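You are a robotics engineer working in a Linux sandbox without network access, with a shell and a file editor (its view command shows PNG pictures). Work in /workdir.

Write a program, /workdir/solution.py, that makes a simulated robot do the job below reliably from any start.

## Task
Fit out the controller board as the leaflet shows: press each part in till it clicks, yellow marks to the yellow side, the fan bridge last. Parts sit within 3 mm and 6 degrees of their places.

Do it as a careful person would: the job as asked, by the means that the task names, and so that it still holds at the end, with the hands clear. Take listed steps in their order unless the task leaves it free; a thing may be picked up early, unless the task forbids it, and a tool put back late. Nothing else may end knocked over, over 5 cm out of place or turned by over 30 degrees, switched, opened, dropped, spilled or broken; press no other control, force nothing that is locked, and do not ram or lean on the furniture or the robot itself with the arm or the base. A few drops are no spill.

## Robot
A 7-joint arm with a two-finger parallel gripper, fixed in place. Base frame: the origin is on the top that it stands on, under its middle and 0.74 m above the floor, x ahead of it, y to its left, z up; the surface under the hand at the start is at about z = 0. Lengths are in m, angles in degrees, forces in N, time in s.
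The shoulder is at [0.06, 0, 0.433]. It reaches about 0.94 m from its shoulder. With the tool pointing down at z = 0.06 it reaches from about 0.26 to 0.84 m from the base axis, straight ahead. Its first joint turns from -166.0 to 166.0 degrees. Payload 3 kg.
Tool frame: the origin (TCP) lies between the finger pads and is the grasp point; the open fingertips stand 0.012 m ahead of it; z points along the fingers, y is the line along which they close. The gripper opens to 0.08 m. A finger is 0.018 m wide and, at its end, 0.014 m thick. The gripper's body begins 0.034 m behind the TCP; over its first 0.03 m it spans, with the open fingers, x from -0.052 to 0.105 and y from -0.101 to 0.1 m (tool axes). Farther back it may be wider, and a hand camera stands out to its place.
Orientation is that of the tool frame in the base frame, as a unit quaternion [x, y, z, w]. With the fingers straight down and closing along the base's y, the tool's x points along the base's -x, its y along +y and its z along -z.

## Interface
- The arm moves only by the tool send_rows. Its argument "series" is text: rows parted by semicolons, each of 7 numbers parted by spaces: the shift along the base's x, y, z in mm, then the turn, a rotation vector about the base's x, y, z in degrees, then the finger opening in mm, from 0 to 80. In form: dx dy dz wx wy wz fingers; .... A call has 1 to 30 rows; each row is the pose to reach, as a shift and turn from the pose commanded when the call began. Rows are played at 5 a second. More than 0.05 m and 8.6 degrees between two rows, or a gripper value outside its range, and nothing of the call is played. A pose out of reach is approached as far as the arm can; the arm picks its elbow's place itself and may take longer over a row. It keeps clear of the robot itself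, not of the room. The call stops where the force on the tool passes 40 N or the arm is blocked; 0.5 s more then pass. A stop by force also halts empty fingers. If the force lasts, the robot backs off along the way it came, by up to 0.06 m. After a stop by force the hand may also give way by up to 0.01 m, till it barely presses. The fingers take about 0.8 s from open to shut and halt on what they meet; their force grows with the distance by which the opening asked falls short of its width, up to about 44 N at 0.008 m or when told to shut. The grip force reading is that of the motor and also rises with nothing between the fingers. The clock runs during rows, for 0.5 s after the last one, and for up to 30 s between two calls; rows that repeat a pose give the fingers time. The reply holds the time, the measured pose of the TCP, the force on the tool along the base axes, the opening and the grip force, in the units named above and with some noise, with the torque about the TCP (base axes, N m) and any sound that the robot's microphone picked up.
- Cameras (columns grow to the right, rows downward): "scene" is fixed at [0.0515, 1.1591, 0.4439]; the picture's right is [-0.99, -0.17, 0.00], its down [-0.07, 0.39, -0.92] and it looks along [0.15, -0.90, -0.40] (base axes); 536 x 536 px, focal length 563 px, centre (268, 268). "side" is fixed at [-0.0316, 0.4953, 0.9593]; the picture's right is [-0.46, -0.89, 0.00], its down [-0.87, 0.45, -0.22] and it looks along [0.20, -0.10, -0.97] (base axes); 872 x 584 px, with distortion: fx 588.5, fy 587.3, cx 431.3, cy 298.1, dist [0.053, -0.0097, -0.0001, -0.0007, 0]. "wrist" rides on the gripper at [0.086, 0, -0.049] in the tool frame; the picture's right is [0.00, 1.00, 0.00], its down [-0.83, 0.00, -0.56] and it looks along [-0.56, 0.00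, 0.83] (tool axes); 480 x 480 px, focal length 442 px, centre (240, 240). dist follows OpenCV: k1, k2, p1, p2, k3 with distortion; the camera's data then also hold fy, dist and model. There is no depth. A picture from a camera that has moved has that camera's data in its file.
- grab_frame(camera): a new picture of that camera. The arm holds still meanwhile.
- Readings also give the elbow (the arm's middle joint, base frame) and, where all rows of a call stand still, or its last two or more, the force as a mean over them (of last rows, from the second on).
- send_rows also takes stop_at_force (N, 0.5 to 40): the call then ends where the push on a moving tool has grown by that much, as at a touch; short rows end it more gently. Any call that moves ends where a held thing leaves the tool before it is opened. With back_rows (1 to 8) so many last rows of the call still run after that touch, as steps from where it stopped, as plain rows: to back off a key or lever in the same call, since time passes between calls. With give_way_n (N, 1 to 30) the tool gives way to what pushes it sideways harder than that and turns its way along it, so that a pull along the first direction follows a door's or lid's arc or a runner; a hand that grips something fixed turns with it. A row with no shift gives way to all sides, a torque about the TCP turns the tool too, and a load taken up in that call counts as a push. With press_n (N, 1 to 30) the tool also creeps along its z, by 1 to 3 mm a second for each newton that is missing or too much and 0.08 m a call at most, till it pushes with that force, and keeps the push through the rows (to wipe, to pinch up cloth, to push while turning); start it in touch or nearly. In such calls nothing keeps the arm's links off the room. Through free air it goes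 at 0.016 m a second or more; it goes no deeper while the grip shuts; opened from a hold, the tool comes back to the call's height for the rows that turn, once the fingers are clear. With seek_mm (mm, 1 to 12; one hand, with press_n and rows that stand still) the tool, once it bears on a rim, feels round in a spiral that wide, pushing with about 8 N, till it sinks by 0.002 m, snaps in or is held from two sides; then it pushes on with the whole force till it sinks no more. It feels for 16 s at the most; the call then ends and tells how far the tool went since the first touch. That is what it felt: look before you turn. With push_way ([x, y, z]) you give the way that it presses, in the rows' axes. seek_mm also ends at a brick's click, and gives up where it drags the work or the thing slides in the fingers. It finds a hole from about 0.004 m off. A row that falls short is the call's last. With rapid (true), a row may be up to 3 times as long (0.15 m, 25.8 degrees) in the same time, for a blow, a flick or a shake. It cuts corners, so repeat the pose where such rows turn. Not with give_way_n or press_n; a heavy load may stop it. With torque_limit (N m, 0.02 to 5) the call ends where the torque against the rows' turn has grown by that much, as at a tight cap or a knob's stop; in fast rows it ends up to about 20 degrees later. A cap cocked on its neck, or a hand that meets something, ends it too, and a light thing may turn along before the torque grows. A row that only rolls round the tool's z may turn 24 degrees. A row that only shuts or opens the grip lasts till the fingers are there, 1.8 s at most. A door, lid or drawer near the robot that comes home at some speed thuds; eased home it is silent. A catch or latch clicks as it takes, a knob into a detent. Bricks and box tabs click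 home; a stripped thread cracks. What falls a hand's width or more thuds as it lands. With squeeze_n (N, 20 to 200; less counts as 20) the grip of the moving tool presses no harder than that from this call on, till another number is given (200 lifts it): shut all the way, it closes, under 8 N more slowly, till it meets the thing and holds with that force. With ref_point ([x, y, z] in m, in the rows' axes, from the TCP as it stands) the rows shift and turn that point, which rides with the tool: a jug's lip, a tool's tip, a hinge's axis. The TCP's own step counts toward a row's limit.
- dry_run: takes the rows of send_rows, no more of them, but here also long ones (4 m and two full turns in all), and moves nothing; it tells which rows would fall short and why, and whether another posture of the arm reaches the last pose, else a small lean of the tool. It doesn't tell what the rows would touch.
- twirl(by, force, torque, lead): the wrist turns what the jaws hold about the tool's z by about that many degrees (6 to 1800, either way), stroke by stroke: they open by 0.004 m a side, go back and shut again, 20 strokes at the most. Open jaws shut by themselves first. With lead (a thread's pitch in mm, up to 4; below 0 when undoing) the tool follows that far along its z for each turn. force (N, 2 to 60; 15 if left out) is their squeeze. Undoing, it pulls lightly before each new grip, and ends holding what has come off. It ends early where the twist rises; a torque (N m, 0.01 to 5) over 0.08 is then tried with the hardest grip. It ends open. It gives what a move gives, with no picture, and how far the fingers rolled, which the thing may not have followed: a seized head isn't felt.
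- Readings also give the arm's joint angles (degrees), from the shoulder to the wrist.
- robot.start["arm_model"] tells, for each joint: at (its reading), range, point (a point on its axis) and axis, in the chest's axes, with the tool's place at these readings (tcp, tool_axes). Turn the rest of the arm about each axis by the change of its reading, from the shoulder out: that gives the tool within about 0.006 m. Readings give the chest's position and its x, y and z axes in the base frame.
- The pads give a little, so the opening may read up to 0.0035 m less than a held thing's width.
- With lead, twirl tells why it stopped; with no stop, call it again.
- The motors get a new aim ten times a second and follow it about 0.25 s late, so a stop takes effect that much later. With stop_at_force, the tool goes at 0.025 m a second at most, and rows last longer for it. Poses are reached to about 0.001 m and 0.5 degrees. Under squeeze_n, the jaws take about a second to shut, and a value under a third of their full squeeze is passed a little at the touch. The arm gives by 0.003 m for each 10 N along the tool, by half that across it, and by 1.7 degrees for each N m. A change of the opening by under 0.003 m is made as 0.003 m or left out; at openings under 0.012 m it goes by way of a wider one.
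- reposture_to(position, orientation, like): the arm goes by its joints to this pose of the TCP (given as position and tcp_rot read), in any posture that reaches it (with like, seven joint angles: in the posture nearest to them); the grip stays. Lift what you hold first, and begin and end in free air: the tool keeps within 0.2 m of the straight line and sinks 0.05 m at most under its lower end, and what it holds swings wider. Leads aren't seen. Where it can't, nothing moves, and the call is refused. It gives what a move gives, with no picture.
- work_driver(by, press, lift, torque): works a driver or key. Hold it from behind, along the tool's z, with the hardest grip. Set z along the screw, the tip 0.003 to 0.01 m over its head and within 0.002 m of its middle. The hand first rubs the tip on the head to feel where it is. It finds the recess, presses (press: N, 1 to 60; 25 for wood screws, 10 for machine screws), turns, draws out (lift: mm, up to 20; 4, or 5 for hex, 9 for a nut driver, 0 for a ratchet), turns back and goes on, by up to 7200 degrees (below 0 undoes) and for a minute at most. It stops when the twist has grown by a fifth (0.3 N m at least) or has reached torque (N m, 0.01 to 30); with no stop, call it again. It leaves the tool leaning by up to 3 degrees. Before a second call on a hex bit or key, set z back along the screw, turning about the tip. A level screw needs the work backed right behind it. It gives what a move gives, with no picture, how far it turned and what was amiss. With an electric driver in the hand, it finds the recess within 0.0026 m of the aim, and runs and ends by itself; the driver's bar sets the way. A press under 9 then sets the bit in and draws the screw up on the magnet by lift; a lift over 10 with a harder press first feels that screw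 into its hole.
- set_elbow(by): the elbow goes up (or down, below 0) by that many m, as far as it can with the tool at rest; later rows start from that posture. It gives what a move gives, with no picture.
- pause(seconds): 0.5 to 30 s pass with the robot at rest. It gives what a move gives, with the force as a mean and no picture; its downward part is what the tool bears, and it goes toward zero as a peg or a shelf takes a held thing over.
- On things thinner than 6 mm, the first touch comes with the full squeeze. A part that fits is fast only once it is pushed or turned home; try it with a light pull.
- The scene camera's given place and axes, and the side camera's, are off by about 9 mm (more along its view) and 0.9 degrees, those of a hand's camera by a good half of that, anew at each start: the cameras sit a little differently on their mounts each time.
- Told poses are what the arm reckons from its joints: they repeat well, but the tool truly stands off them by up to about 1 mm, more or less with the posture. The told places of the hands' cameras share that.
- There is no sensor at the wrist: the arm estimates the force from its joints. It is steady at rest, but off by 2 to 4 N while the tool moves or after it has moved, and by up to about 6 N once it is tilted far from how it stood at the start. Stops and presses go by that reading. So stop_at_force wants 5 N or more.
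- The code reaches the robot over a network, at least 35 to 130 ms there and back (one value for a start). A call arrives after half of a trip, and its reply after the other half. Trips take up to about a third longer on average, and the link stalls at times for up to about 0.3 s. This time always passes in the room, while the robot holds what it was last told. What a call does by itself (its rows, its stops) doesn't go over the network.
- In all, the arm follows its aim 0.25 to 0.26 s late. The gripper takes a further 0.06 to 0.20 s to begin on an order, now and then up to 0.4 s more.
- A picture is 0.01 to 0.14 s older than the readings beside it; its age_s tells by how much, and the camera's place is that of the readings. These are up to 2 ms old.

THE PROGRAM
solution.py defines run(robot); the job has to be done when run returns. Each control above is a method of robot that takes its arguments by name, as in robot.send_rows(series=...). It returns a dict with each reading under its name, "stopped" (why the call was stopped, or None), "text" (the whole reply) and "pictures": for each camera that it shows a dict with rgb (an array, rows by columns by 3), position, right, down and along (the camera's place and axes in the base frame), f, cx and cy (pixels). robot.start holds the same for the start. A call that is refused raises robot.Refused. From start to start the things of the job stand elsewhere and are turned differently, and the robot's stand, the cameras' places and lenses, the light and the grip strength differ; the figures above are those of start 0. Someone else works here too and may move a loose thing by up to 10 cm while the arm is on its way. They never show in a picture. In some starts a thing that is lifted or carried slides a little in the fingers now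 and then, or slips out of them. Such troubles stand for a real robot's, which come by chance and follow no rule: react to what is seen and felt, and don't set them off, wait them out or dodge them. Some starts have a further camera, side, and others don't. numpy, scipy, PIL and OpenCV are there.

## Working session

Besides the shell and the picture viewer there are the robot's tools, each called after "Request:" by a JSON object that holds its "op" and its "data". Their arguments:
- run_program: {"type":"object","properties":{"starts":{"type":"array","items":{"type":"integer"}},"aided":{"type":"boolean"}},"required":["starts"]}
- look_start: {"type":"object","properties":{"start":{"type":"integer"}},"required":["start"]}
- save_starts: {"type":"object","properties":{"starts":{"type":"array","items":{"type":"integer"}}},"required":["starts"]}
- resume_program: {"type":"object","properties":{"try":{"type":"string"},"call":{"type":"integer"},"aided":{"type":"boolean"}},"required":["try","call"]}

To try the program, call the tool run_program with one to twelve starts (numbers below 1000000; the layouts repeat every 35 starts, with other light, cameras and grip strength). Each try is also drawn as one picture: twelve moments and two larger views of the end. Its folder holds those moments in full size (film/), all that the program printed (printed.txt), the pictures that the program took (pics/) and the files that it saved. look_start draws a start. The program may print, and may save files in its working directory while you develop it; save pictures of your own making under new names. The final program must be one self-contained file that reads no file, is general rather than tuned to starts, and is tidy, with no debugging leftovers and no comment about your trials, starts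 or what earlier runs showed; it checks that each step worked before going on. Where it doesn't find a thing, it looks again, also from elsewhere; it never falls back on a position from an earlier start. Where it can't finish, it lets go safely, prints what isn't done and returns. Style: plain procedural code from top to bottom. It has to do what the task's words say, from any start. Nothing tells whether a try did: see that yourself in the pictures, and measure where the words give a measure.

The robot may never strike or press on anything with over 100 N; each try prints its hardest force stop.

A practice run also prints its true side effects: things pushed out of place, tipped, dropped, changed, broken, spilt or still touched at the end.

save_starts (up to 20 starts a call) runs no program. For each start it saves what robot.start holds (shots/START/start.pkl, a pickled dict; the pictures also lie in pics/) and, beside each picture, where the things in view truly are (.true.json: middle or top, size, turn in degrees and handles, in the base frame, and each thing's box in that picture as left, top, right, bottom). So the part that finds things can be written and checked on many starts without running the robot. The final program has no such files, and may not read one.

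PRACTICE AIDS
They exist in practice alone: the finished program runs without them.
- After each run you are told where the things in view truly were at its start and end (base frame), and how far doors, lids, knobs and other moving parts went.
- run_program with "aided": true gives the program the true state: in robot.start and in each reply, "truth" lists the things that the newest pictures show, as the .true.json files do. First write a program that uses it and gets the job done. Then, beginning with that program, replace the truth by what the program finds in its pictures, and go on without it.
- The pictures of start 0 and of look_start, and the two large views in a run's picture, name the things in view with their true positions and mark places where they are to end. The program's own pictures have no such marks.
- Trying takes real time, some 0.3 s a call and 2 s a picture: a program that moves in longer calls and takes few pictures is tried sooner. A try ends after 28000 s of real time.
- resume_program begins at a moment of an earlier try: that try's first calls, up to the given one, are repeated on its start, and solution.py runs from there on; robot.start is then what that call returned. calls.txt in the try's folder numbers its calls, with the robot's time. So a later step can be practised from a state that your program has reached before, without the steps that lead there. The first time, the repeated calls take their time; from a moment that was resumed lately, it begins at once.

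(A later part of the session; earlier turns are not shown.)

```bash
cd /workdir; ls; wc -l src/*.py dev/*.py; cat dev/build.sh; cat src/s1_geometry.py src/s2_models.py
```

```text
__pycache__
all.txt
dev
lst.py
pics
runs
shots
solution.py
src
src_v1
start0
stats_.py
   147 src/s1_geometry.py
   162 src/s2_models.py
   216 src/s3_arm.py
   121 src/s4_edges.py
   142 src/s5_pictures.py
   101 src/s6_colours.py
   320 src/s7_search.py
   177 src/s8_plans.py
   206 src/s9_actions.py
    33 dev/ba.py
    39 dev/base0.py
    74 dev/base1.py
    50 dev/c1.py
    46 dev/col1.py
     9 dev/crop.py
    15 dev/e1.py
    23 dev/e2.py
    18 dev/e3.py
    26 dev/e4.py
    20 dev/e5.py
     7 dev/e6.py
     9 dev/e7.py
    21 dev/e8.py
    37 dev/io_.py
    61 dev/lib.py
    10 dev/log.py
    36 dev/m2.py
    49 dev/m3.py
    10 dev/m4.py
    32 dev/m5.py
    34 dev/m_board.py
    16 dev/mock.py
    16 dev/mock0.py
     5 dev/mont.py
    19 dev/parts_m.py
     9 dev/pm2.py
    14 dev/pm3.py
    11 dev/t1.py
    12 dev/t10.py
    10 dev/t11.py
     9 dev/t12.py
    14 dev/t13.py
    11 dev/t14.py
    15 dev/t15.py
     7 dev/t2.py
    11 dev/t3.py
     6 dev/t4.py
    18 dev/t5.py
    18 dev/t6.py
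    20 dev/t7.py
    27 dev/t8.py
    18 dev/t9.py
     4 dev/tiles.py
    49 dev/trace.py
   103 dev/vis0.py
  2693 total
#!/bin/bash
cd /workdir
if [ "$1" = final ]; then cat src/s*.py | grep -v '#D$' > solution.py; else cat src/s*.py dev/trace.py > solution.py; fi
python -m py_compile solution.py && wc -l solution.py
"""Fit out the controller board: find the loose parts, stand them up, press them in, fan bridge last.

Lengths are in mm and angles in degrees. Poses are 4 x 4 matrices, often in stacks. The board frame has its origin on
the table under the middle of the controller, x along its lettering and z up. A part's frame has its origin in the
middle of the face that meets the socket, with the pins along -z and the yellow mark towards -y.
"""
import cv2
import numpy as np
from scipy.spatial.transform import Rotation

cv2.setNumThreads(1)


class Record:
    """A set of named values."""

    def __init__(self, **values):
        vars(self).update(values)


# ---------------------------------------------------------------------------------------------------------- geometry

def turn(vector):
    """Rotation matrices of rotation vectors."""
    flat = np.radians(np.reshape(vector, (-1, 3)))
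    return Rotation.from_rotvec(flat).as_matrix().reshape(np.shape(vector) + (3,))


def turn_vector(matrix):
    return Rotation.from_matrix(matrix[..., :3, :3]).as_rotvec(degrees=True)


def pose(rotation=np.eye(3), position=(0, 0, 0)):
    position = np.asarray(position, float)
    out = np.zeros(np.broadcast_shapes(rotation.shape[:-2], position.shape[:-1]) + (4, 4))
    out[..., :3, :3], out[..., :3, 3], out[..., 3, 3] = rotation, position, 1
    return out


def shift(x=0, y=0, z=0):
    return pose(position=np.stack(np.broadcast_arrays(x, y, z), -1))


def spin(x=0, y=0, z=0):
    return pose(turn(np.stack(np.broadcast_arrays(x, y, z), -1)))


def nudge(step):
    """The pose of a shift followed by a rotation vector."""
    return pose(turn(step[..., 3:6]), step[..., :3])


def invert(frame):
    back = np.swapaxes(frame[..., :3, :3], -1, -2)
    return pose(back, -(back @ frame[..., :3, 3:])[..., 0])


def apply(frame, points):
    return np.asarray(points, float) @ np.swapaxes(frame[..., :3, :3], -1, -2) + (
        frame[..., None, :3, 3] if np.ndim(points) > 1 else frame[..., :3, 3])


def length(vectors):
    return np.linalg.norm(vectors, axis=-1)


def angle_between(first, second):
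    trace = (first[..., :3, :3] * second[..., :3, :3]).sum((-1, -2))
    return np.degrees(np.arccos(np.clip((trace - 1) / 2, -1, 1)))


def tilt_of(frames):
    """The angle of the frames' z axes from straight up."""
    return np.degrees(np.arccos(np.clip(frames[..., 2, 2], -1, 1)))


def grid(*axes):
    """All combinations of the given values, one flat array for each argument."""
    return [values.ravel() for values in np.meshgrid(*axes, indexing='ij')]


def sphere_points(count):
    height = 1 - (2 * np.arange(count) + 1) / count
    around = np.arange(count) * np.pi * (3 - 5 ** 0.5)
    return np.c_[np.sqrt(1 - height ** 2) * np.cos(around), np.sqrt(1 - height ** 2) * np.sin(around), height]


def frame_along(direction):
    """Rotations whose z axes are the given unit vectors."""
    across = np.cross(direction, [0.36, 0.48, 0.8])
    across /= length(across)[..., None]
    return np.stack([across, np.cross(direction, across), direction], -1)


CORNERS = np.stack(grid((-1, 1), (-1, 1), (-1, 1)), 1)


def solids(limits, frame=np.eye(4)):
    """Boxes given as (x from, x to, y from, y to, z from, z to) in a frame, as their poses and half sizes."""
    limits = np.reshape(limits, (-1, 3, 2)).astype(float)
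    return frame @ pose(position=limits.mean(2)), (limits[..., 1] - limits[..., 0]) / 2


def joined(*groups):
    return tuple(np.concatenate(items) for items in zip(*groups))


def box_corners(group):
    return apply(group[0], CORNERS * group[1][:, None])


def separation(first, first_half, second, second_half):
    """The widest gap between pairs of boxes along their separating axes; below zero where they overlap."""
    axes = np.swapaxes(first[:, :3, :3], 1, 2)
    cosine, offset = axes @ second[:, :3, :3], (axes @ (second - first)[:, :3, 3:])[..., 0]
    size, a, b = abs(cosine), [1, 2, 0], [2, 0, 1]
    own = abs(offset) - first_half - (size * second_half[:, None]).sum(2)
    other = abs((offset[..., None] * cosine).sum(1)) - (first_half[..., None] * size).sum(1) - second_half
    crossed = (abs(offset[:, b, None] * cosine[:, a] - offset[:, a, None] * cosine[:, b])
               - first_half[:, a, None] * size[:, b] - first_half[:, b, None] * size[:, a]
               - second_half[:, None, a] * size[:, :, b] - second_half[:, None, b] * size[:, :, a])
    sine = np.sqrt(np.maximum(1 - cosine ** 2, 1e-9))
    crossed = np.where(sine > 0.03, crossed / sine, -1e9).max((1, 2))
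    return np.maximum(np.maximum(own.max(1), other.max(1)), crossed)


def clearance(frames, body, obstacles, enough=10.0):
    """For each frame, the least gap between the body's boxes in that frame and the obstacles, up to enough."""
    gaps, back = np.full(len(frames), float(enough)), invert(obstacles[0])

    def distances(points, which):
        return length(np.maximum(abs(apply(back[which], points)) - obstacles[1][which, None], 0))

    for box, half in zip(*body):
        live, reach = np.nonzero(gaps > -1)[0], length(half) + enough
        for chunk in np.array_split(live, len(live) // 1000 + 1) if len(live) else []:
            placed = frames[chunk] @ box
            middle = placed[:, :3, 3].mean(0, keepdims=True)
            around = np.nonzero(distances(middle, slice(None))[:, 0] < reach + length(placed[:, :3, 3] - middle).max())[0]
            near, index = np.nonzero(distances(placed[:, :3, 3], around) < reach)
            near = around[near]
            height = (abs(placed[index, 2, :3]) * half).sum(1) + (abs(back[near, :3, 2]) * obstacles[1][near]).sum(1)
            level = abs(placed[index, 2, 3] - obstacles[0][near, 2, 3]) < height + enough
            near, index = near[level], index[level]
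            halves = np.broadcast_to(half, (len(index), 3))
            np.minimum.at(gaps, chunk[index], separation(placed[index], halves, obstacles[0][near], obstacles[1][near]))
    return gaps


# -------------------------------------------------------------------------------------- the board and parts as boxes

# Colours relative to the kit's beige: the pale and the full end of each in (log red/green, log blue/green), the
# scatter about that line, and the mean and scatter of log brightness.
COLOURS = {'blue': (-0.17, 0.38, -0.78, 0.72, 0.10, -0.5, 0.6), 'red': (0.25, 0.08, 1.2, 0, 0.06, -0.5, 0.6),
           'green': (-0.3, -0.12, -0.75, -0.38, 0.05, -0.5, 0.5), 'purple': (0.08, 0.3, 0.33, 0.8, 0.05, -0.5, 0.6),
           'orange': (0.3, -0.2, 0.6, -0.58, 0.06, -0.3, 0.5), 'yellow': (0.05, -0.3, 0.13, -1.1, 0.06, -0.4, 0.55),
           'gold': (0.03, -0.15, 0.17, -0.7, 0.07, -0.5, 0.7), 'navy': (-0.1, 0.27, -0.28, 0.58, 0.06, -0.9, 0.4),
           'white': (-0.05, 0.1, 0, 0, 0.05, 0, 0.45), 'black': (-0.05, 0.1, 0, -0.02, 0.05, -1.1, 0.35),
           'slate': (-0.07, 0.13, -0.09, 0.16, 0.025, -0.65, 0.33), 'metal': (-0.06, 0.12, -0.03, 0.08, 0.04, -0.1, 0.7),
           'paper': (-0.04, 0.08, -0.03, 0.06, 0.025, 0.15, 0.25), 'kit': (-0.01, 0.01, 0, -0.01, 0.025, -0.1, 0.33),
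           'table': (-0.08, 0.12, -0.09, 0.15, 0.025, -0.1, 0.22), 'dark': (-0.06, 0.13, -0.03, 0.08, 0.035, -0.75, 0.45),
           'pcb': (-0.2, -0.02, -0.65, -0.24, 0.05, -0.5, 0.4), 'label': (-0.05, 0.1, -0.03, 0.06, 0.04, 0, 0.7)}
COLOUR_NAMES = list(COLOURS)


def box(colour, size_x, size_y, bottom, top, x=0.0, y=0.0, sharp=True):
    """A coloured box; one that isn't sharp stands in for a round shape, whose edges are not looked for."""
    limits = (x - size_x / 2, x + size_x / 2, y - size_y / 2, y + size_y / 2, bottom, top)
    return Record(colour=colour, limits=limits, sharp=sharp)


def module(board, top, size_x, size_y, row, pins, pitch):
    """A small circuit board with a yellow edge and two rows of pins."""
    return ([box(board, size_x, size_y, 2.5, 4.1), box('yellow', size_x + 0.2, 2.6, 2.5, 4.3, y=1.2 - size_y / 2),
             box('yellow', pins * pitch + 0.5 * (pins > 8), 2.5, 0, 2.5, y=-row),
             box('black', pins * pitch + 0.5 * (pins > 8), 2.5, 0, 2.5, y=row)] + top
            + [box('gold', 0.6, 0.6, -6, 0, (i - (pins - 1) / 2) * pitch, y) for i in range(pins) for y in (-row, row)])


def driver(colour):
    sink = [box(colour, 14, 11.2, 4.1, 6.8, y=0.3)]
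    sink += [box(colour, 1.25, 11.2, 6.8, 16, (i - 2.5) * 2.55, 0.3) for i in range(6)]
    return Record(boxes=module('white', sink, 20.2, 15.3, 6.35, 8, 2.54), sign=colour, keyed=True, tipping=14,
                  body=[(-7, 7, -5.2, 5.4, 4.1, 16), (-10.1, 10.1, -7.6, 7.6, 0, 4.1)],
                  pins=[(-9.2, 9.2, -6.7, 6.7, -6, 0)], sides=(103,), ends=(105,))


def fuse(colour):
    boxes = [box(colour, 18.8, 4.7, 0, 10.8), box(colour, 19, 5.4, 10.8, 12.7)]
    return Record(boxes=boxes + [box('metal', 5.2, 0.6, -6.6, 0, x) for x in (-4.65, 4.65)], sign=colour, keyed=False,
                  tipping=None, body=[(-9.5, 9.5, -2.5, 2.5, 0, 12.7)], pins=[(-7.3, 7.3, -0.3, 0.3, -6.6, 0)],
                  sides=(90,), ends=(90,))


def relay():
    blades = [box('gold', 4.9, 0.6, -7.2, 0, x, y) for x in (-4.8, 4.8) for y in (-4.5, 4.5)]
    return Record(boxes=[box('slate', 22.8, 15.5, 0, 21.9)] + blades, sign='slate', keyed=False, tipping=4,
                  body=[(-11.5, 11.5, -7.8, 7.8, 0, 22)], pins=[(-7.3, 7.3, -4.8, 4.8, -7.2, 0)], sides=(90,), ends=(90,))


def radio():
    return Record(boxes=module('navy', [box('metal', 19.6, 15.5, 4.1, 9.8, y=1)], 24.8, 21.8, 9.5, 10, 2.2),
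                  sign='yellow', keyed=True, tipping=20, pins=[(-10.2, 10.2, -9.8, 9.8, -6, 0)], sides=(90,), ends=(90,),
                  body=[(-9.8, 9.8, -6.8, 8.8, 4.1, 9.8), (-12.4, 12.4, -10.9, 10.9, 0, 4.1)])


def plug():
    boxes = [box('green', 20.6, 13.1, 0, 13.9), box('green', 17.7, 5.7, -6.8, 0),
             box('yellow', 20, 2.7, 13.5, 14.2, y=-5.25)]
    return Record(boxes=boxes, sign='green', keyed=True, tipping=4, body=[(-10.3, 10.3, -6.5, 6.5, 0, 14)],
                  pins=[(-8.9, 8.9, -2.9, 2.9, -6.8, 0)], sides=(90,), ends=(90,))


def memory_stick():
    boxes = [box('purple', 16.3, 7.6, 0, 26.7), box('metal', 12, 4.5, -8, 0),
             box('yellow', 12, 2.7, 17.1, 27.1, y=-2.75)]
    return Record(boxes=boxes, sign='purple', keyed=True, tipping=None, body=[(-8.4, 8.4, -4, 4, 0, 27)],
                  pins=[(-6, 6, -2.3, 2.3, -8, 0)], sides=(90,), ends=(90,))


def bridge():
    boxes = [box('black', 39.8, 39.8, 13, 23.5), box('orange', 41, 41, 9.2, 12.9, sharp=False)]
    for side in (-1, 1):
        boxes += [box('orange', 79, 17.9, 9.2, 13, side * 59.5), box('orange', 12, 12, 0, 9.2, side * 92, sharp=False),
                  box('orange', 5, 5, -8, 0, side * 92, sharp=False)]
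    return Record(boxes=boxes, sign='orange', keyed=False, tipping=None, sides=(50, 106), ends=(),
                  body=[(-20, 20, -20, 20, 13, 23.5), (-99, 99, -9, 9, 9, 13), (-13, 13, -23, 23, 9, 13),
                        (-19, 19, -19, 19, 9, 13), (-99, -85, -7, 7, 0, 9), (85, 99, -7, 7, 0, 9)],
                  pins=[(-95, -89, -3, 3, -8, 0), (89, 95, -3, 3, -8, 0)])


# A kind's sign is the colour that it is found by, and tipping the lean from which it still settles on its pins. Sides
# and ends are the tilts at which it lies on a long side or on an end.
KINDS = {'blue driver': driver('blue'), 'red driver': driver('red'), 'red fuse': fuse('red'), 'blue fuse': fuse('blue'),
         'radio': radio(), 'relay': relay(), 'memory stick': memory_stick(), 'plug': plug(), 'fan bridge': bridge()}

# The leaflet's steps in their order: the part and the middle of its seat.
STEPS = [('blue driver', -60, 32, 34.6), ('blue driver', -20, 32, 34.6), ('blue driver', 20, 32, 34.6),
         ('red driver', 60, 32, 34.6), ('red fuse', -70, -8, 34.6), ('blue fuse', -28, -8, 34.6),
         ('radio', 68, -10, 34.6), ('relay', 18, -10, 34.6), ('memory stick', 52, -48, 34.6),
         ('plug', -68, -46, 34.6), ('plug', -24, -46, 34.6), ('fan bridge', 0, 32, 46)]

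# Sockets: colour, size, size of a slot, the slots' offsets. The kit's holders are 5 mm larger and have the same slots.
SOCKETS = {'blue driver': ('dark', 25, 19.2, 20.6, 2.8, (-6.35, 6.35)),
           'red driver': ('dark', 25, 19.2, 20.6, 2.8, (-6.35, 6.35)),
           'red fuse': ('red', 22, 9, 16.4, 2.8, (0,)), 'blue fuse': ('blue', 22, 9, 16.4, 2.8, (0,)),
           'radio': ('dark', 27, 25.6, 22.6, 2.8, (-9.5, 9.5)), 'relay': ('dark', 25, 18, 16.4, 2.8, (-4.5, 4.5)),
           'memory stick': ('white', 18.2, 10.4, 14, 6.2, (0,)), 'plug': ('green', 24, 13, 20, 7.6, (0,))}
HOLDERS = [('blue driver', -255, -55), ('blue driver', -205, -55), ('blue driver', -155, -55), ('red driver', -255, 5),
           ('red fuse', -205, 5), ('blue fuse', -155, 5), ('relay', 155, 5), ('radio', 210, 5), ('plug', 155, -55),
           ('plug', 210, -55), ('memory stick', 262, -25)]
KIT_TOP, HOLDER_TOP, PCB_TOP = 12, 21.8, 25.6


def board_boxes():
    """The kit and the empty controller, from the bottom up."""
    boxes = [box('kit', 600, 220, 0, KIT_TOP, y=10), box('label', 122, 15, KIT_TOP, KIT_TOP + 0.1, y=-87, sharp=False)]
    for x, y in zip(*grid((-1, 1), (-1, 1))):
        boxes += [box('orange', 23, 5, KIT_TOP, 20, x * 101.5, y * 72.5, sharp=False),
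                  box('orange', 5, 20, KIT_TOP, 20, x * 110.5, y * 65, sharp=False)]
    boxes += [box('dark', 14, 14, KIT_TOP, HOLDER_TOP, x, 94, sharp=False) for x in (-277, -93)]
    for name, x, y in HOLDERS:
        _, size_x, size_y, slot_x, slot_y, rows = SOCKETS[name]
        boxes.append(box('dark', size_x + 5, size_y + 5, KIT_TOP, HOLDER_TOP, x, y))
        boxes += [box('black', slot_x, slot_y - 0.2, HOLDER_TOP - 0.1, HOLDER_TOP + 0.02, x, y + row) for row in rows]
    boxes += [box('metal', 216, 140, KIT_TOP, PCB_TOP - 0.2, sharp=False), box('pcb', 204, 126, PCB_TOP - 0.2, PCB_TOP)]
    for name, x, y, top in STEPS[:-1]:
        colour, size_x, size_y, slot_x, slot_y, rows = SOCKETS[name]
        keyed = KINDS[name].keyed
        if 'driver' in name:
            boxes.append(box(KINDS[name].sign, size_x + 6, size_y + 6, PCB_TOP, PCB_TOP + 0.1, x, y, sharp=False))
        boxes.append(box(colour, size_x, size_y, PCB_TOP, top, x, y))
        boxes += [box('black', slot_x, slot_y, top - 0.1, top + 0.02, x, y + row)
                  for row in rows if row >= 0 or not keyed]
        if keyed:
            boxes.append(box('yellow', slot_x + 0.2, 2.5, PCB_TOP + 1, top + 0.1, x, y - size_y / 2 + 1.15))
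    return boxes + [box('dark', 14, 14, PCB_TOP, 46, x, 32, sharp=False) for x in (-92, 92)]


def make_model(boxes, spacing):
    """Boxes as arrays, with points along their edges."""
    limits = np.array([item.limits for item in boxes], float)
    low, high = limits[:, 0::2], limits[:, 1::2]
    owners, points, ways = [], [], []
    for index, axis, first, second in zip(*grid(np.arange(len(boxes)), (0, 1, 2), (0, 1), (0, 1))):
        size = np.roll(high[index] - low[index], -axis)
        if boxes[index].sharp and size[0] > 1.4 and (first or size[1] > 0.3) and (second or size[2] > 0.3):
            count = max(1, round(size[0] / spacing / (1 + size[0] / 150)))
            share = np.c_[(np.arange(count) + 0.5) / count, np.full(count, first), np.full(count, second)]
            points.append(low[index] + np.roll(share * size, axis, 1))
            owners += [index] * count
            ways += [axis] * count
    return Record(low=low, high=high, colours=np.array([COLOUR_NAMES.index(item.colour) for item in boxes]),
                  edges=np.vstack(points), owners=np.array(owners), ways=np.eye(3)[ways],
                  corners=box_corners(solids(limits)))


def cast(model, origins, rays):
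    """How far along each ray the model is met, which box (-1 for none), and the axis of the face."""
    steep = (1 / np.where(abs(rays) < 1e-9, 1e-9, rays)).astype(np.float32).T[..., None]
    origins = np.atleast_2d(origins).T[..., None]
    first = (model.low.T[:, None] - origins).astype(np.float32) * steep
    second = (model.high.T[:, None] - origins).astype(np.float32) * steep
    entries = np.minimum(first, second)
    entry = entries.max(0)
    entry[(entry > np.maximum(first, second).min(0)) | (entry <= 0)] = 1e9
    each, nearest = np.arange(len(entry)), entry.argmin(1)
    distance = entry[each, nearest]
    return distance, np.where(distance < 1e9, nearest, -1), entries[:, each, nearest].argmax(0)
```

```bash
cd /workdir; cat src/s3_arm.py src/s4_edges.py
```

```text
# --------------------------------------------------------------------------------------------------- arm and obstacles

world = Record()
CAMERA = pose(np.array([[0, 1, 0], [-0.8265, 0, -0.563], [-0.563, 0, 0.8265]]).T, (86, 0, -48.6))
HAND_BODY = solids([(-22, 22, -102, 102, -104, -34), (-32, 32, -102, 102, -104, -60), (-53, -20, -19, 19, -95, -46.3),
                    (70, 99.5, -18, 18, -70, -53), (20, 105, -18, 18, -110, -62), (-65, 65, -75, 75, -160, -104),
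                    (-58, 58, -58, 58, -290, -160)])
STAND = solids([(-202, 145, -140, 220, 53, 102), (-100, 140, -65, 65, 100, 500), (-100, 115, -103, 103, 100, 500)])
TABLE = solids([(-2000, 2000, -2000, 2000, -100, 0)])


def fingers(opening):
    half = opening / 2
    return solids([(-9, 9, half, half + 15, -7, 12), (-9, 9, -half - 15, -half, -7, 12),
                   (-11, 11, half + 5, half + 26, -34, -7), (-11, 11, -half - 26, -half - 5, -34, -7)])


def hand(opening):
    return joined(fingers(opening), HAND_BODY)


def part_solids(part, frame=None):
    return solids(part.kind.body + part.kind.pins, part.pose if frame is None else frame)


def obstacles(without=None):
    """Everything that the hand has to keep clear of, in the base frame."""
    parts = [part for part in world.parts if part is not without and (part.sure or part.merit > 20)]
    return joined(TABLE, STAND, *world.furniture, *map(part_solids, parts))


def tool_pose(heading, tilt):
    """The tool pointing down with its camera towards the heading, then tilted so that the camera rises."""
    return spin(z=heading) @ spin(180) @ spin(y=tilt)


def forward(joints):
    """Tool poses for rows of joint angles, with the joints' points and axes."""
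    arm, frame, points, axes = world.arm, pose(position=np.zeros((len(joints), 3))), [], []
    for angles, point, axis in zip((joints - arm.at).T, arm.points, arm.axes):
        points.append(apply(frame, point))
        axes.append(frame[:, :3, :3] @ axis)
        rotation = turn(angles[:, None] * axis)
        frame = frame @ pose(rotation, point - rotation @ point)
    return frame @ arm.tool, np.stack(points, 1), np.stack(axes, 1)


def inverse(targets):
    """Joint angles for tool poses, with the elbow up as far as the joints allow, and whether each pose is reached."""
    bearing = np.degrees(np.arctan2(targets[:, 1, 3], targets[:, 0, 3] - world.arm.points[0, 0]))
    heading = np.degrees(np.arctan2(targets[:, 1, 0] + targets[:, 0, 1], targets[:, 0, 0] - targets[:, 1, 1]))
    joints = np.tile([0, 25, 0, 120, 0, 55, 0.0], (len(targets), 1))
    joints[:, 0], joints[:, 6] = bearing, (405 - heading + bearing) % 360 - 225
    low, high = world.arm.range.T + [[3], [-3]]
    for step in range(36):
        frames, points, axes = forward(joints)
        error = np.c_[(targets - frames)[:, :3, 3] / 5, turn_vector(targets @ invert(frames))]
        error *= np.minimum(1, 25 / (length(error)[:, None] + 1e-9))
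        slopes = np.concatenate([np.radians(np.cross(axes, frames[:, None, :3, 3] - points)) / 5, axes], 2)
        free = slopes * np.where((joints <= low) | (joints >= high), 0.02, 1)[..., None]
        relax = -0.3 * joints * (np.arange(7) == 2) * (step < 27)
        wanted = error - (relax[..., None] * slopes).sum(1)
        change = free @ np.linalg.solve(np.swapaxes(free, 1, 2) @ slopes + 0.002 * np.eye(6), wanted[..., None])
        joints = np.clip(joints + relax + change[..., 0], low, high)
    return joints, length(error) < 0.1


def forearm_clearance(joints):
    _, points, _ = forward(joints)
    elbow, wrist = points[:, 3], points[:, 5]
    frames = pose(frame_along((elbow - wrist) / length(elbow - wrist)[:, None]), wrist)
    return clearance(frames, solids([(-65, 65, -65, 65, -65, 300)]), joined(TABLE, *world.furniture))


def reachable(targets):
    """Which tool poses the arm can take without its forearm meeting anything, and its joint angles there."""
    if not len(targets):
        return np.zeros(0, bool), np.zeros((0, 7))
    joints, reached = inverse(targets)
    return reached & (forearm_clearance(joints) > 5), joints


def tool_now():
    return pose(Rotation.from_quat(world.reply['tcp_rot']).as_matrix(), 1000 * np.array(world.reply['position']))


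def opening_now():
    return 1000 * world.reply['gripper_width']


def joints_now():
    return np.array(world.reply['joint angles'])


def rows_text(start, poses, opening):
    rows = np.c_[(poses - start)[:, :3, 3], turn_vector(poses @ invert(start)), np.full(len(poses), opening)]
    return ';'.join(' '.join(f'{value:.3f}' for value in row) for row in rows)


def send(series, **options):
    """Plays rows and counts the clicks that are heard. False if the call was stopped or fell short."""
    world.reply = world.robot.send_rows(series=series, **options)
    world.clicks += world.reply['text'].count('snap')
    trace_reply() #D
    return not world.reply['stopped'] and 'out of reach' not in world.reply['text']


def follow(poses, opening=None, **options):
    """Takes the tool through the poses. False if a call was stopped or fell short."""
    start, world.opening = tool_now(), world.opening if opening is None else opening
    while len(poses):
        count = min(30, np.argmax(np.r_[angle_between(poses, start) > 170, True]))
        if not send(rows_text(start, poses[:count], world.opening), **options):
            return False
        start, poses = poses[count - 1], poses[count:]
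    return True


def straight(start, end, step=40.0):
    offset, rotation = (end - start)[:3, 3], turn_vector(end @ invert(start))
    count = max(1, int(np.ceil(max(length(offset) / step, length(rotation) / 7.5))))
    share = np.arange(1, count + 1)[:, None] / count
    return pose(turn(share * rotation) @ start[:3, :3], start[:3, 3] + share * offset)


def move(target, step=40.0, opening=None, **options):
    return follow(straight(tool_now(), target, step), opening, **options)


def set_fingers(opening, **options):
    """Moves the fingers with the tool at rest and returns the opening that they come to."""
    follow(np.array([tool_now()] * 2), opening, **options)
    return opening_now()


def swing(start, end, first, last):
    """The tool's way from start to end as the joints turn from first to last, no lower than its ends."""
    share = np.linspace(0, 1, 240)[:, None]
    joints = first + share * (last - first)
    frames = forward(joints)[0]
    frames[:, :3, 3] += (1 - share) * (start - frames[0])[:3, 3]
    frames[:, 2, 3] = np.maximum(frames[:, 2, 3], min(start[2, 3], end[2, 3]))
    effort = np.maximum(length(np.diff(frames[:, :3, 3], axis=0)) / 40, angle_between(frames[1:], frames[:-1]) / 6.8)
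    count = max(1, int(np.ceil(effort.sum())))
    index = 1 + np.searchsorted(np.cumsum(effort), effort.sum() * np.arange(1, count) / count)
    return np.concatenate([frames[index], end[None]]), np.concatenate([joints[index], last[None]])


def route(start, first, end, last, body):
    """A clear way between two poses: direct if possible, else raised or by way of a place high over the board."""
    blocks, best = obstacles(world.held), (-3, None)
    for rise, inward in ((0, 0), (50, 0), (80, 0.4), (130, 0.3), (150, 0.7), (220, 1)):
        stops = np.array([start, end])
        stops[:, :3, 3] += inward * (world.board - stops)[:, :3, 3] * [1, 1, 0] + [0, 0, rise]
        stops[:, 2, 3] = np.minimum(stops[:, 2, 3], max(start[2, 3], end[2, 3], 300))
        if rise:
            joints, reached = inverse(stops)
            joints[:, 6] += 360 * np.round((np.array([first[6], last[6]]) - joints[:, 6]) / 360)
            if not reached.all():
                continue
            legs = [swing(start, stops[0], first, joints[0]), swing(*stops, *joints),
                    swing(stops[1], end, joints[1], last)]
        else:
            legs = [swing(start, end, first, last)]
        poses, joints = joined(*legs)
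        gap = min(clearance(poses, body, blocks).min(), forearm_clearance(joints).min())
        if gap > best[0] + 1:
            best = gap, poses
        if gap > 8:
            break
    return best[1]


def travel(target, opening=None):
    """Goes through free air to the target. False if the arm doesn't get there."""
    joints = inverse(target[None])[0][0]
    body = hand(max(opening_now(), opening or 0))
    if world.held:
        body = joined(body, part_solids(world.held, world.held.in_hand))
    poses = route(tool_now(), joints_now(), target, joints, body)
    if poses is None and move(shift(z=40) @ tool_now(), stop_at_force=15):
        note('! no route') #D
        poses = route(tool_now(), joints_now(), target, joints, body)
    if poses is None:
        return False
    if follow(np.concatenate([poses, poses[-1:]]), opening):
        return True
    if not world.reply['stopped'] or 'blocked' in world.reply['stopped']:
        return repose(target, joints)
    return False


def repose(target, joints):
    """Takes the tool to a pose near by in the planned posture of the arm."""
    if length((target - tool_now())[:3, 3]) > 150 or angle_between(target, tool_now()) > 60:
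        return False
    try:
        world.reply = world.robot.reposture_to(position=list(target[:3, 3] / 1000), like=list(joints),
                                               orientation=list(Rotation.from_matrix(target[:3, :3]).as_quat()))
    except world.robot.Refused:
        return False
    note('! reposed', world.reply['stopped']) #D
    return not world.reply['stopped']


def connect(robot):
    model, chest = robot.start['arm_model'], 1000 * np.array(robot.start['chest position'])
    axes = np.array(model['axis'])
    world.arm = Record(at=np.array(model['at']), range=np.array(model['range']), axes=axes / length(axes)[:, None],
                       points=1000 * np.array(model['point']) + chest,
                       tool=pose(Rotation.from_matrix(np.array(model['tool_axes']).T).as_matrix(),
                                 1000 * np.array(model['tcp']) + chest))
    world.robot, world.reply, world.opening, world.clicks = robot, robot.start, 80, 0
    world.board, world.camera_error, world.furniture, world.parts, world.held = tool_now(), np.eye(4), [], [], None


# ------------------------------------------------------------------------------------------- fitting models to edges

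def project(picture, points):
    return points[..., :2] / np.maximum(points[..., 2:], 1) * picture.focal + picture.centre


def camera_of(picture):
    return picture.told @ world.camera_error


def seen_from(picture, frame):
    return invert(camera_of(picture)) @ frame


def paint(image, picture, boxes, value):
    """Fills the outlines of boxes, given by their corners in the camera's frame."""
    for corners in boxes:
        ahead, behind = corners[corners[:, 2] > 10], corners[corners[:, 2] <= 10]
        if len(ahead):
            share = (ahead[:, None, 2:] - 10) / (ahead[:, None, 2:] - behind[:, 2:])
            cut = (ahead[:, None] + share * (behind - ahead[:, None])).reshape(-1, 3)
            outline = cv2.convexHull(np.round(project(picture, np.vstack([ahead, cut])) * 4).astype(np.int32))
            cv2.fillConvexPoly(image, outline, value, shift=2)


def visible_edges(model, picture, frame):
    """The edge points that should show in the picture: their numbers, pixels and normals."""
    points = apply(frame, model.edges)
    pixels = project(picture, points)
    column, row = np.clip(pixels, 0, len(picture.hidden) - 1).astype(int).T
    free = (points[:, 2] > 30) & (picture.hidden[row, column] == 0)
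    if picture.relief is not None:
        free &= apply(camera_of(picture), points)[:, 2] > picture.relief[row, column]
    index = np.nonzero(free)[0]
    points, pixels = points[index], pixels[index]
    tangents = project(picture, points + 0.1 * model.ways[index] @ frame[:3, :3].T) - pixels
    normals = tangents[:, ::-1] * [1, -1] / (length(tangents)[:, None] + 1e-9)
    sides = [np.c_[(pixels + side * normals - picture.centre) / picture.focal, np.ones(len(index))] @ frame[:3, :3]
             for side in (-0.7, 0.7)]
    depths, boxes, faces = np.stack([cast(model, invert(frame)[:3, 3], rays) for rays in sides], 1)
    colours = np.where(boxes < 0, -1, model.colours[boxes.astype(int)])
    differ = (colours[0] != colours[1]) | (faces[0] != faces[1]) | (abs(depths[0] - depths[1]) > 2)
    shown = (boxes == model.owners[index]).any(0) & (abs(depths.min(0) - points[:, 2]) < 1.4) & differ
    return index[shown], pixels[shown], normals[shown]


def match_edges(model, picture, frame, reach):
    """Looks across each of the model's edges, about reach pixels far, for the edge in the picture."""
    index, pixels, normals = visible_edges(model, picture, frame)
    if not len(index):
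        return Record(picture=picture, points=np.zeros((0, 3)), pixels=pixels, normals=normals, weights=np.zeros(0))
    steps = np.arange(-np.ceil(2.5 * reach) - 1.5, np.ceil(2.5 * reach) + 1.6, 0.5)
    samples = (pixels[:, None] + steps[:, None] * normals[:, None]).astype(np.float32)
    profile = cv2.remap(picture.image, samples, None, cv2.INTER_LINEAR, borderMode=cv2.BORDER_REPLICATE)
    slope = length(profile[:, 2:] - profile[:, :-2])
    strength = (slope / (slope + 0.06 * length(profile[:, 1:-1]) + 5))[:, 1:-1] ** 2
    peaks = (slope[:, 1:-1] >= slope[:, 2:]) & (slope[:, 1:-1] > slope[:, :-2])
    merit = peaks * strength * np.exp(-0.5 * (steps[2:-2] / reach) ** 2)
    each, best = np.arange(len(index)), merit.argmax(1)
    before, top, after = (slope[each, best + i] for i in range(3))
    offsets = steps[best + 2] + np.clip(0.25 * (before - after) / np.minimum(before - 2 * top + after, -1e-6), -1, 1)
    return Record(picture=picture, points=model.edges[index], pixels=pixels + offsets[:, None] * normals,
                  normals=normals, weights=strength[each, best] * (merit.max(1) > 0.01))


def solve(matches, frames_of, values, spread, reach):
    """One robust least-squares step. frames_of(values) gives the model's pose in each camera, and the values are
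    expected within spread of zero. Returns the values and a quality from 0 to about 0.5."""
    def misses(trial):
        return np.concatenate([((project(m.picture, apply(frame, m.points)) - m.pixels) * m.normals).sum(1)
                               for m, frame in zip(matches, frames_of(trial))])

    weights, miss = np.concatenate([m.weights for m in matches]), misses(values)
    slopes = np.stack([(misses(values + 1e-3 * unit) - miss) / 1e-3 for unit in np.eye(len(values))], 1)
    prior, step = np.asarray(spread, float) ** -2, np.zeros(len(values))
    for _ in range(4):
        trust = weights / (1 + ((miss + slopes @ step) / (0.6 * reach)) ** 2) ** 2 / reach
        step = -np.linalg.solve(slopes.T @ (trust[:, None] * slopes) + np.diag(prior),
                                slopes.T @ (trust * miss) + prior * values)
    return values + step, (weights * np.exp(-((miss + slopes @ step) / 1.0) ** 2)).sum() / (len(weights) + 10)


def fit_edges(model, pictures, frame, spread, reaches, pivot=np.eye(4)):
    """Moves a model about a pivot, by about spread in the pivot's axes, till its edges lie on those in the pictures."""
    seen, back = [seen_from(picture, frame @ pivot) for picture in pictures], invert(pivot)

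    def frames_of(trial):
        return np.array(seen) @ (nudge(trial) @ back)

    values, quality = np.zeros(6), 0
    for reach in reaches:
        matches = [match_edges(model, picture, at, reach) for picture, at in zip(pictures, frames_of(values))]
        values, quality = solve(matches, frames_of, values, spread, reach)
    return frame @ pivot @ nudge(values) @ back, quality


def edge_field(picture):
    """How strongly, and which way, the colour changes at each pixel. Times edge_weights, it tells how well an edge fits."""
    across, down = (cv2.Sobel(picture.image, cv2.CV_32F, *order, scale=0.125) for order in ((1, 0), (0, 1)))
    field = np.dstack([(across * across).sum(2), (across * down).sum(2), (down * down).sum(2)])
    field /= (field[..., 0] + field[..., 2] + (0.06 * length(picture.image) + 5) ** 2)[..., None]
    return cv2.GaussianBlur(field, (0, 0), 1.2) * (picture.hidden == 0)[..., None]


def edge_weights(normals):
    x, y = normals.T
    return np.c_[x * x - y * y, 4 * x * y, y * y - x * x]


def slide_onto_edges(model, picture, frame, radius):
    """Slides a model across the picture, by up to radius pixels, to where its edges agree best with those seen."""
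    field = np.pad(edge_field(picture), ((radius, radius), (radius, radius), (0, 0)))
    seen, size = seen_from(picture, frame), 2 * radius + 1
    _, pixels, normals = visible_edges(model, picture, seen)
    merit = np.zeros((size, size))
    for (column, row), weights in zip(np.round(pixels).astype(int), edge_weights(normals)):
        merit += field[row:row + size, column:column + size] @ weights
    row, column = np.degrees((np.array(np.unravel_index(merit.argmax(), merit.shape)) - radius) / picture.focal)
    return camera_of(picture) @ spin(-row, column) @ seen
```

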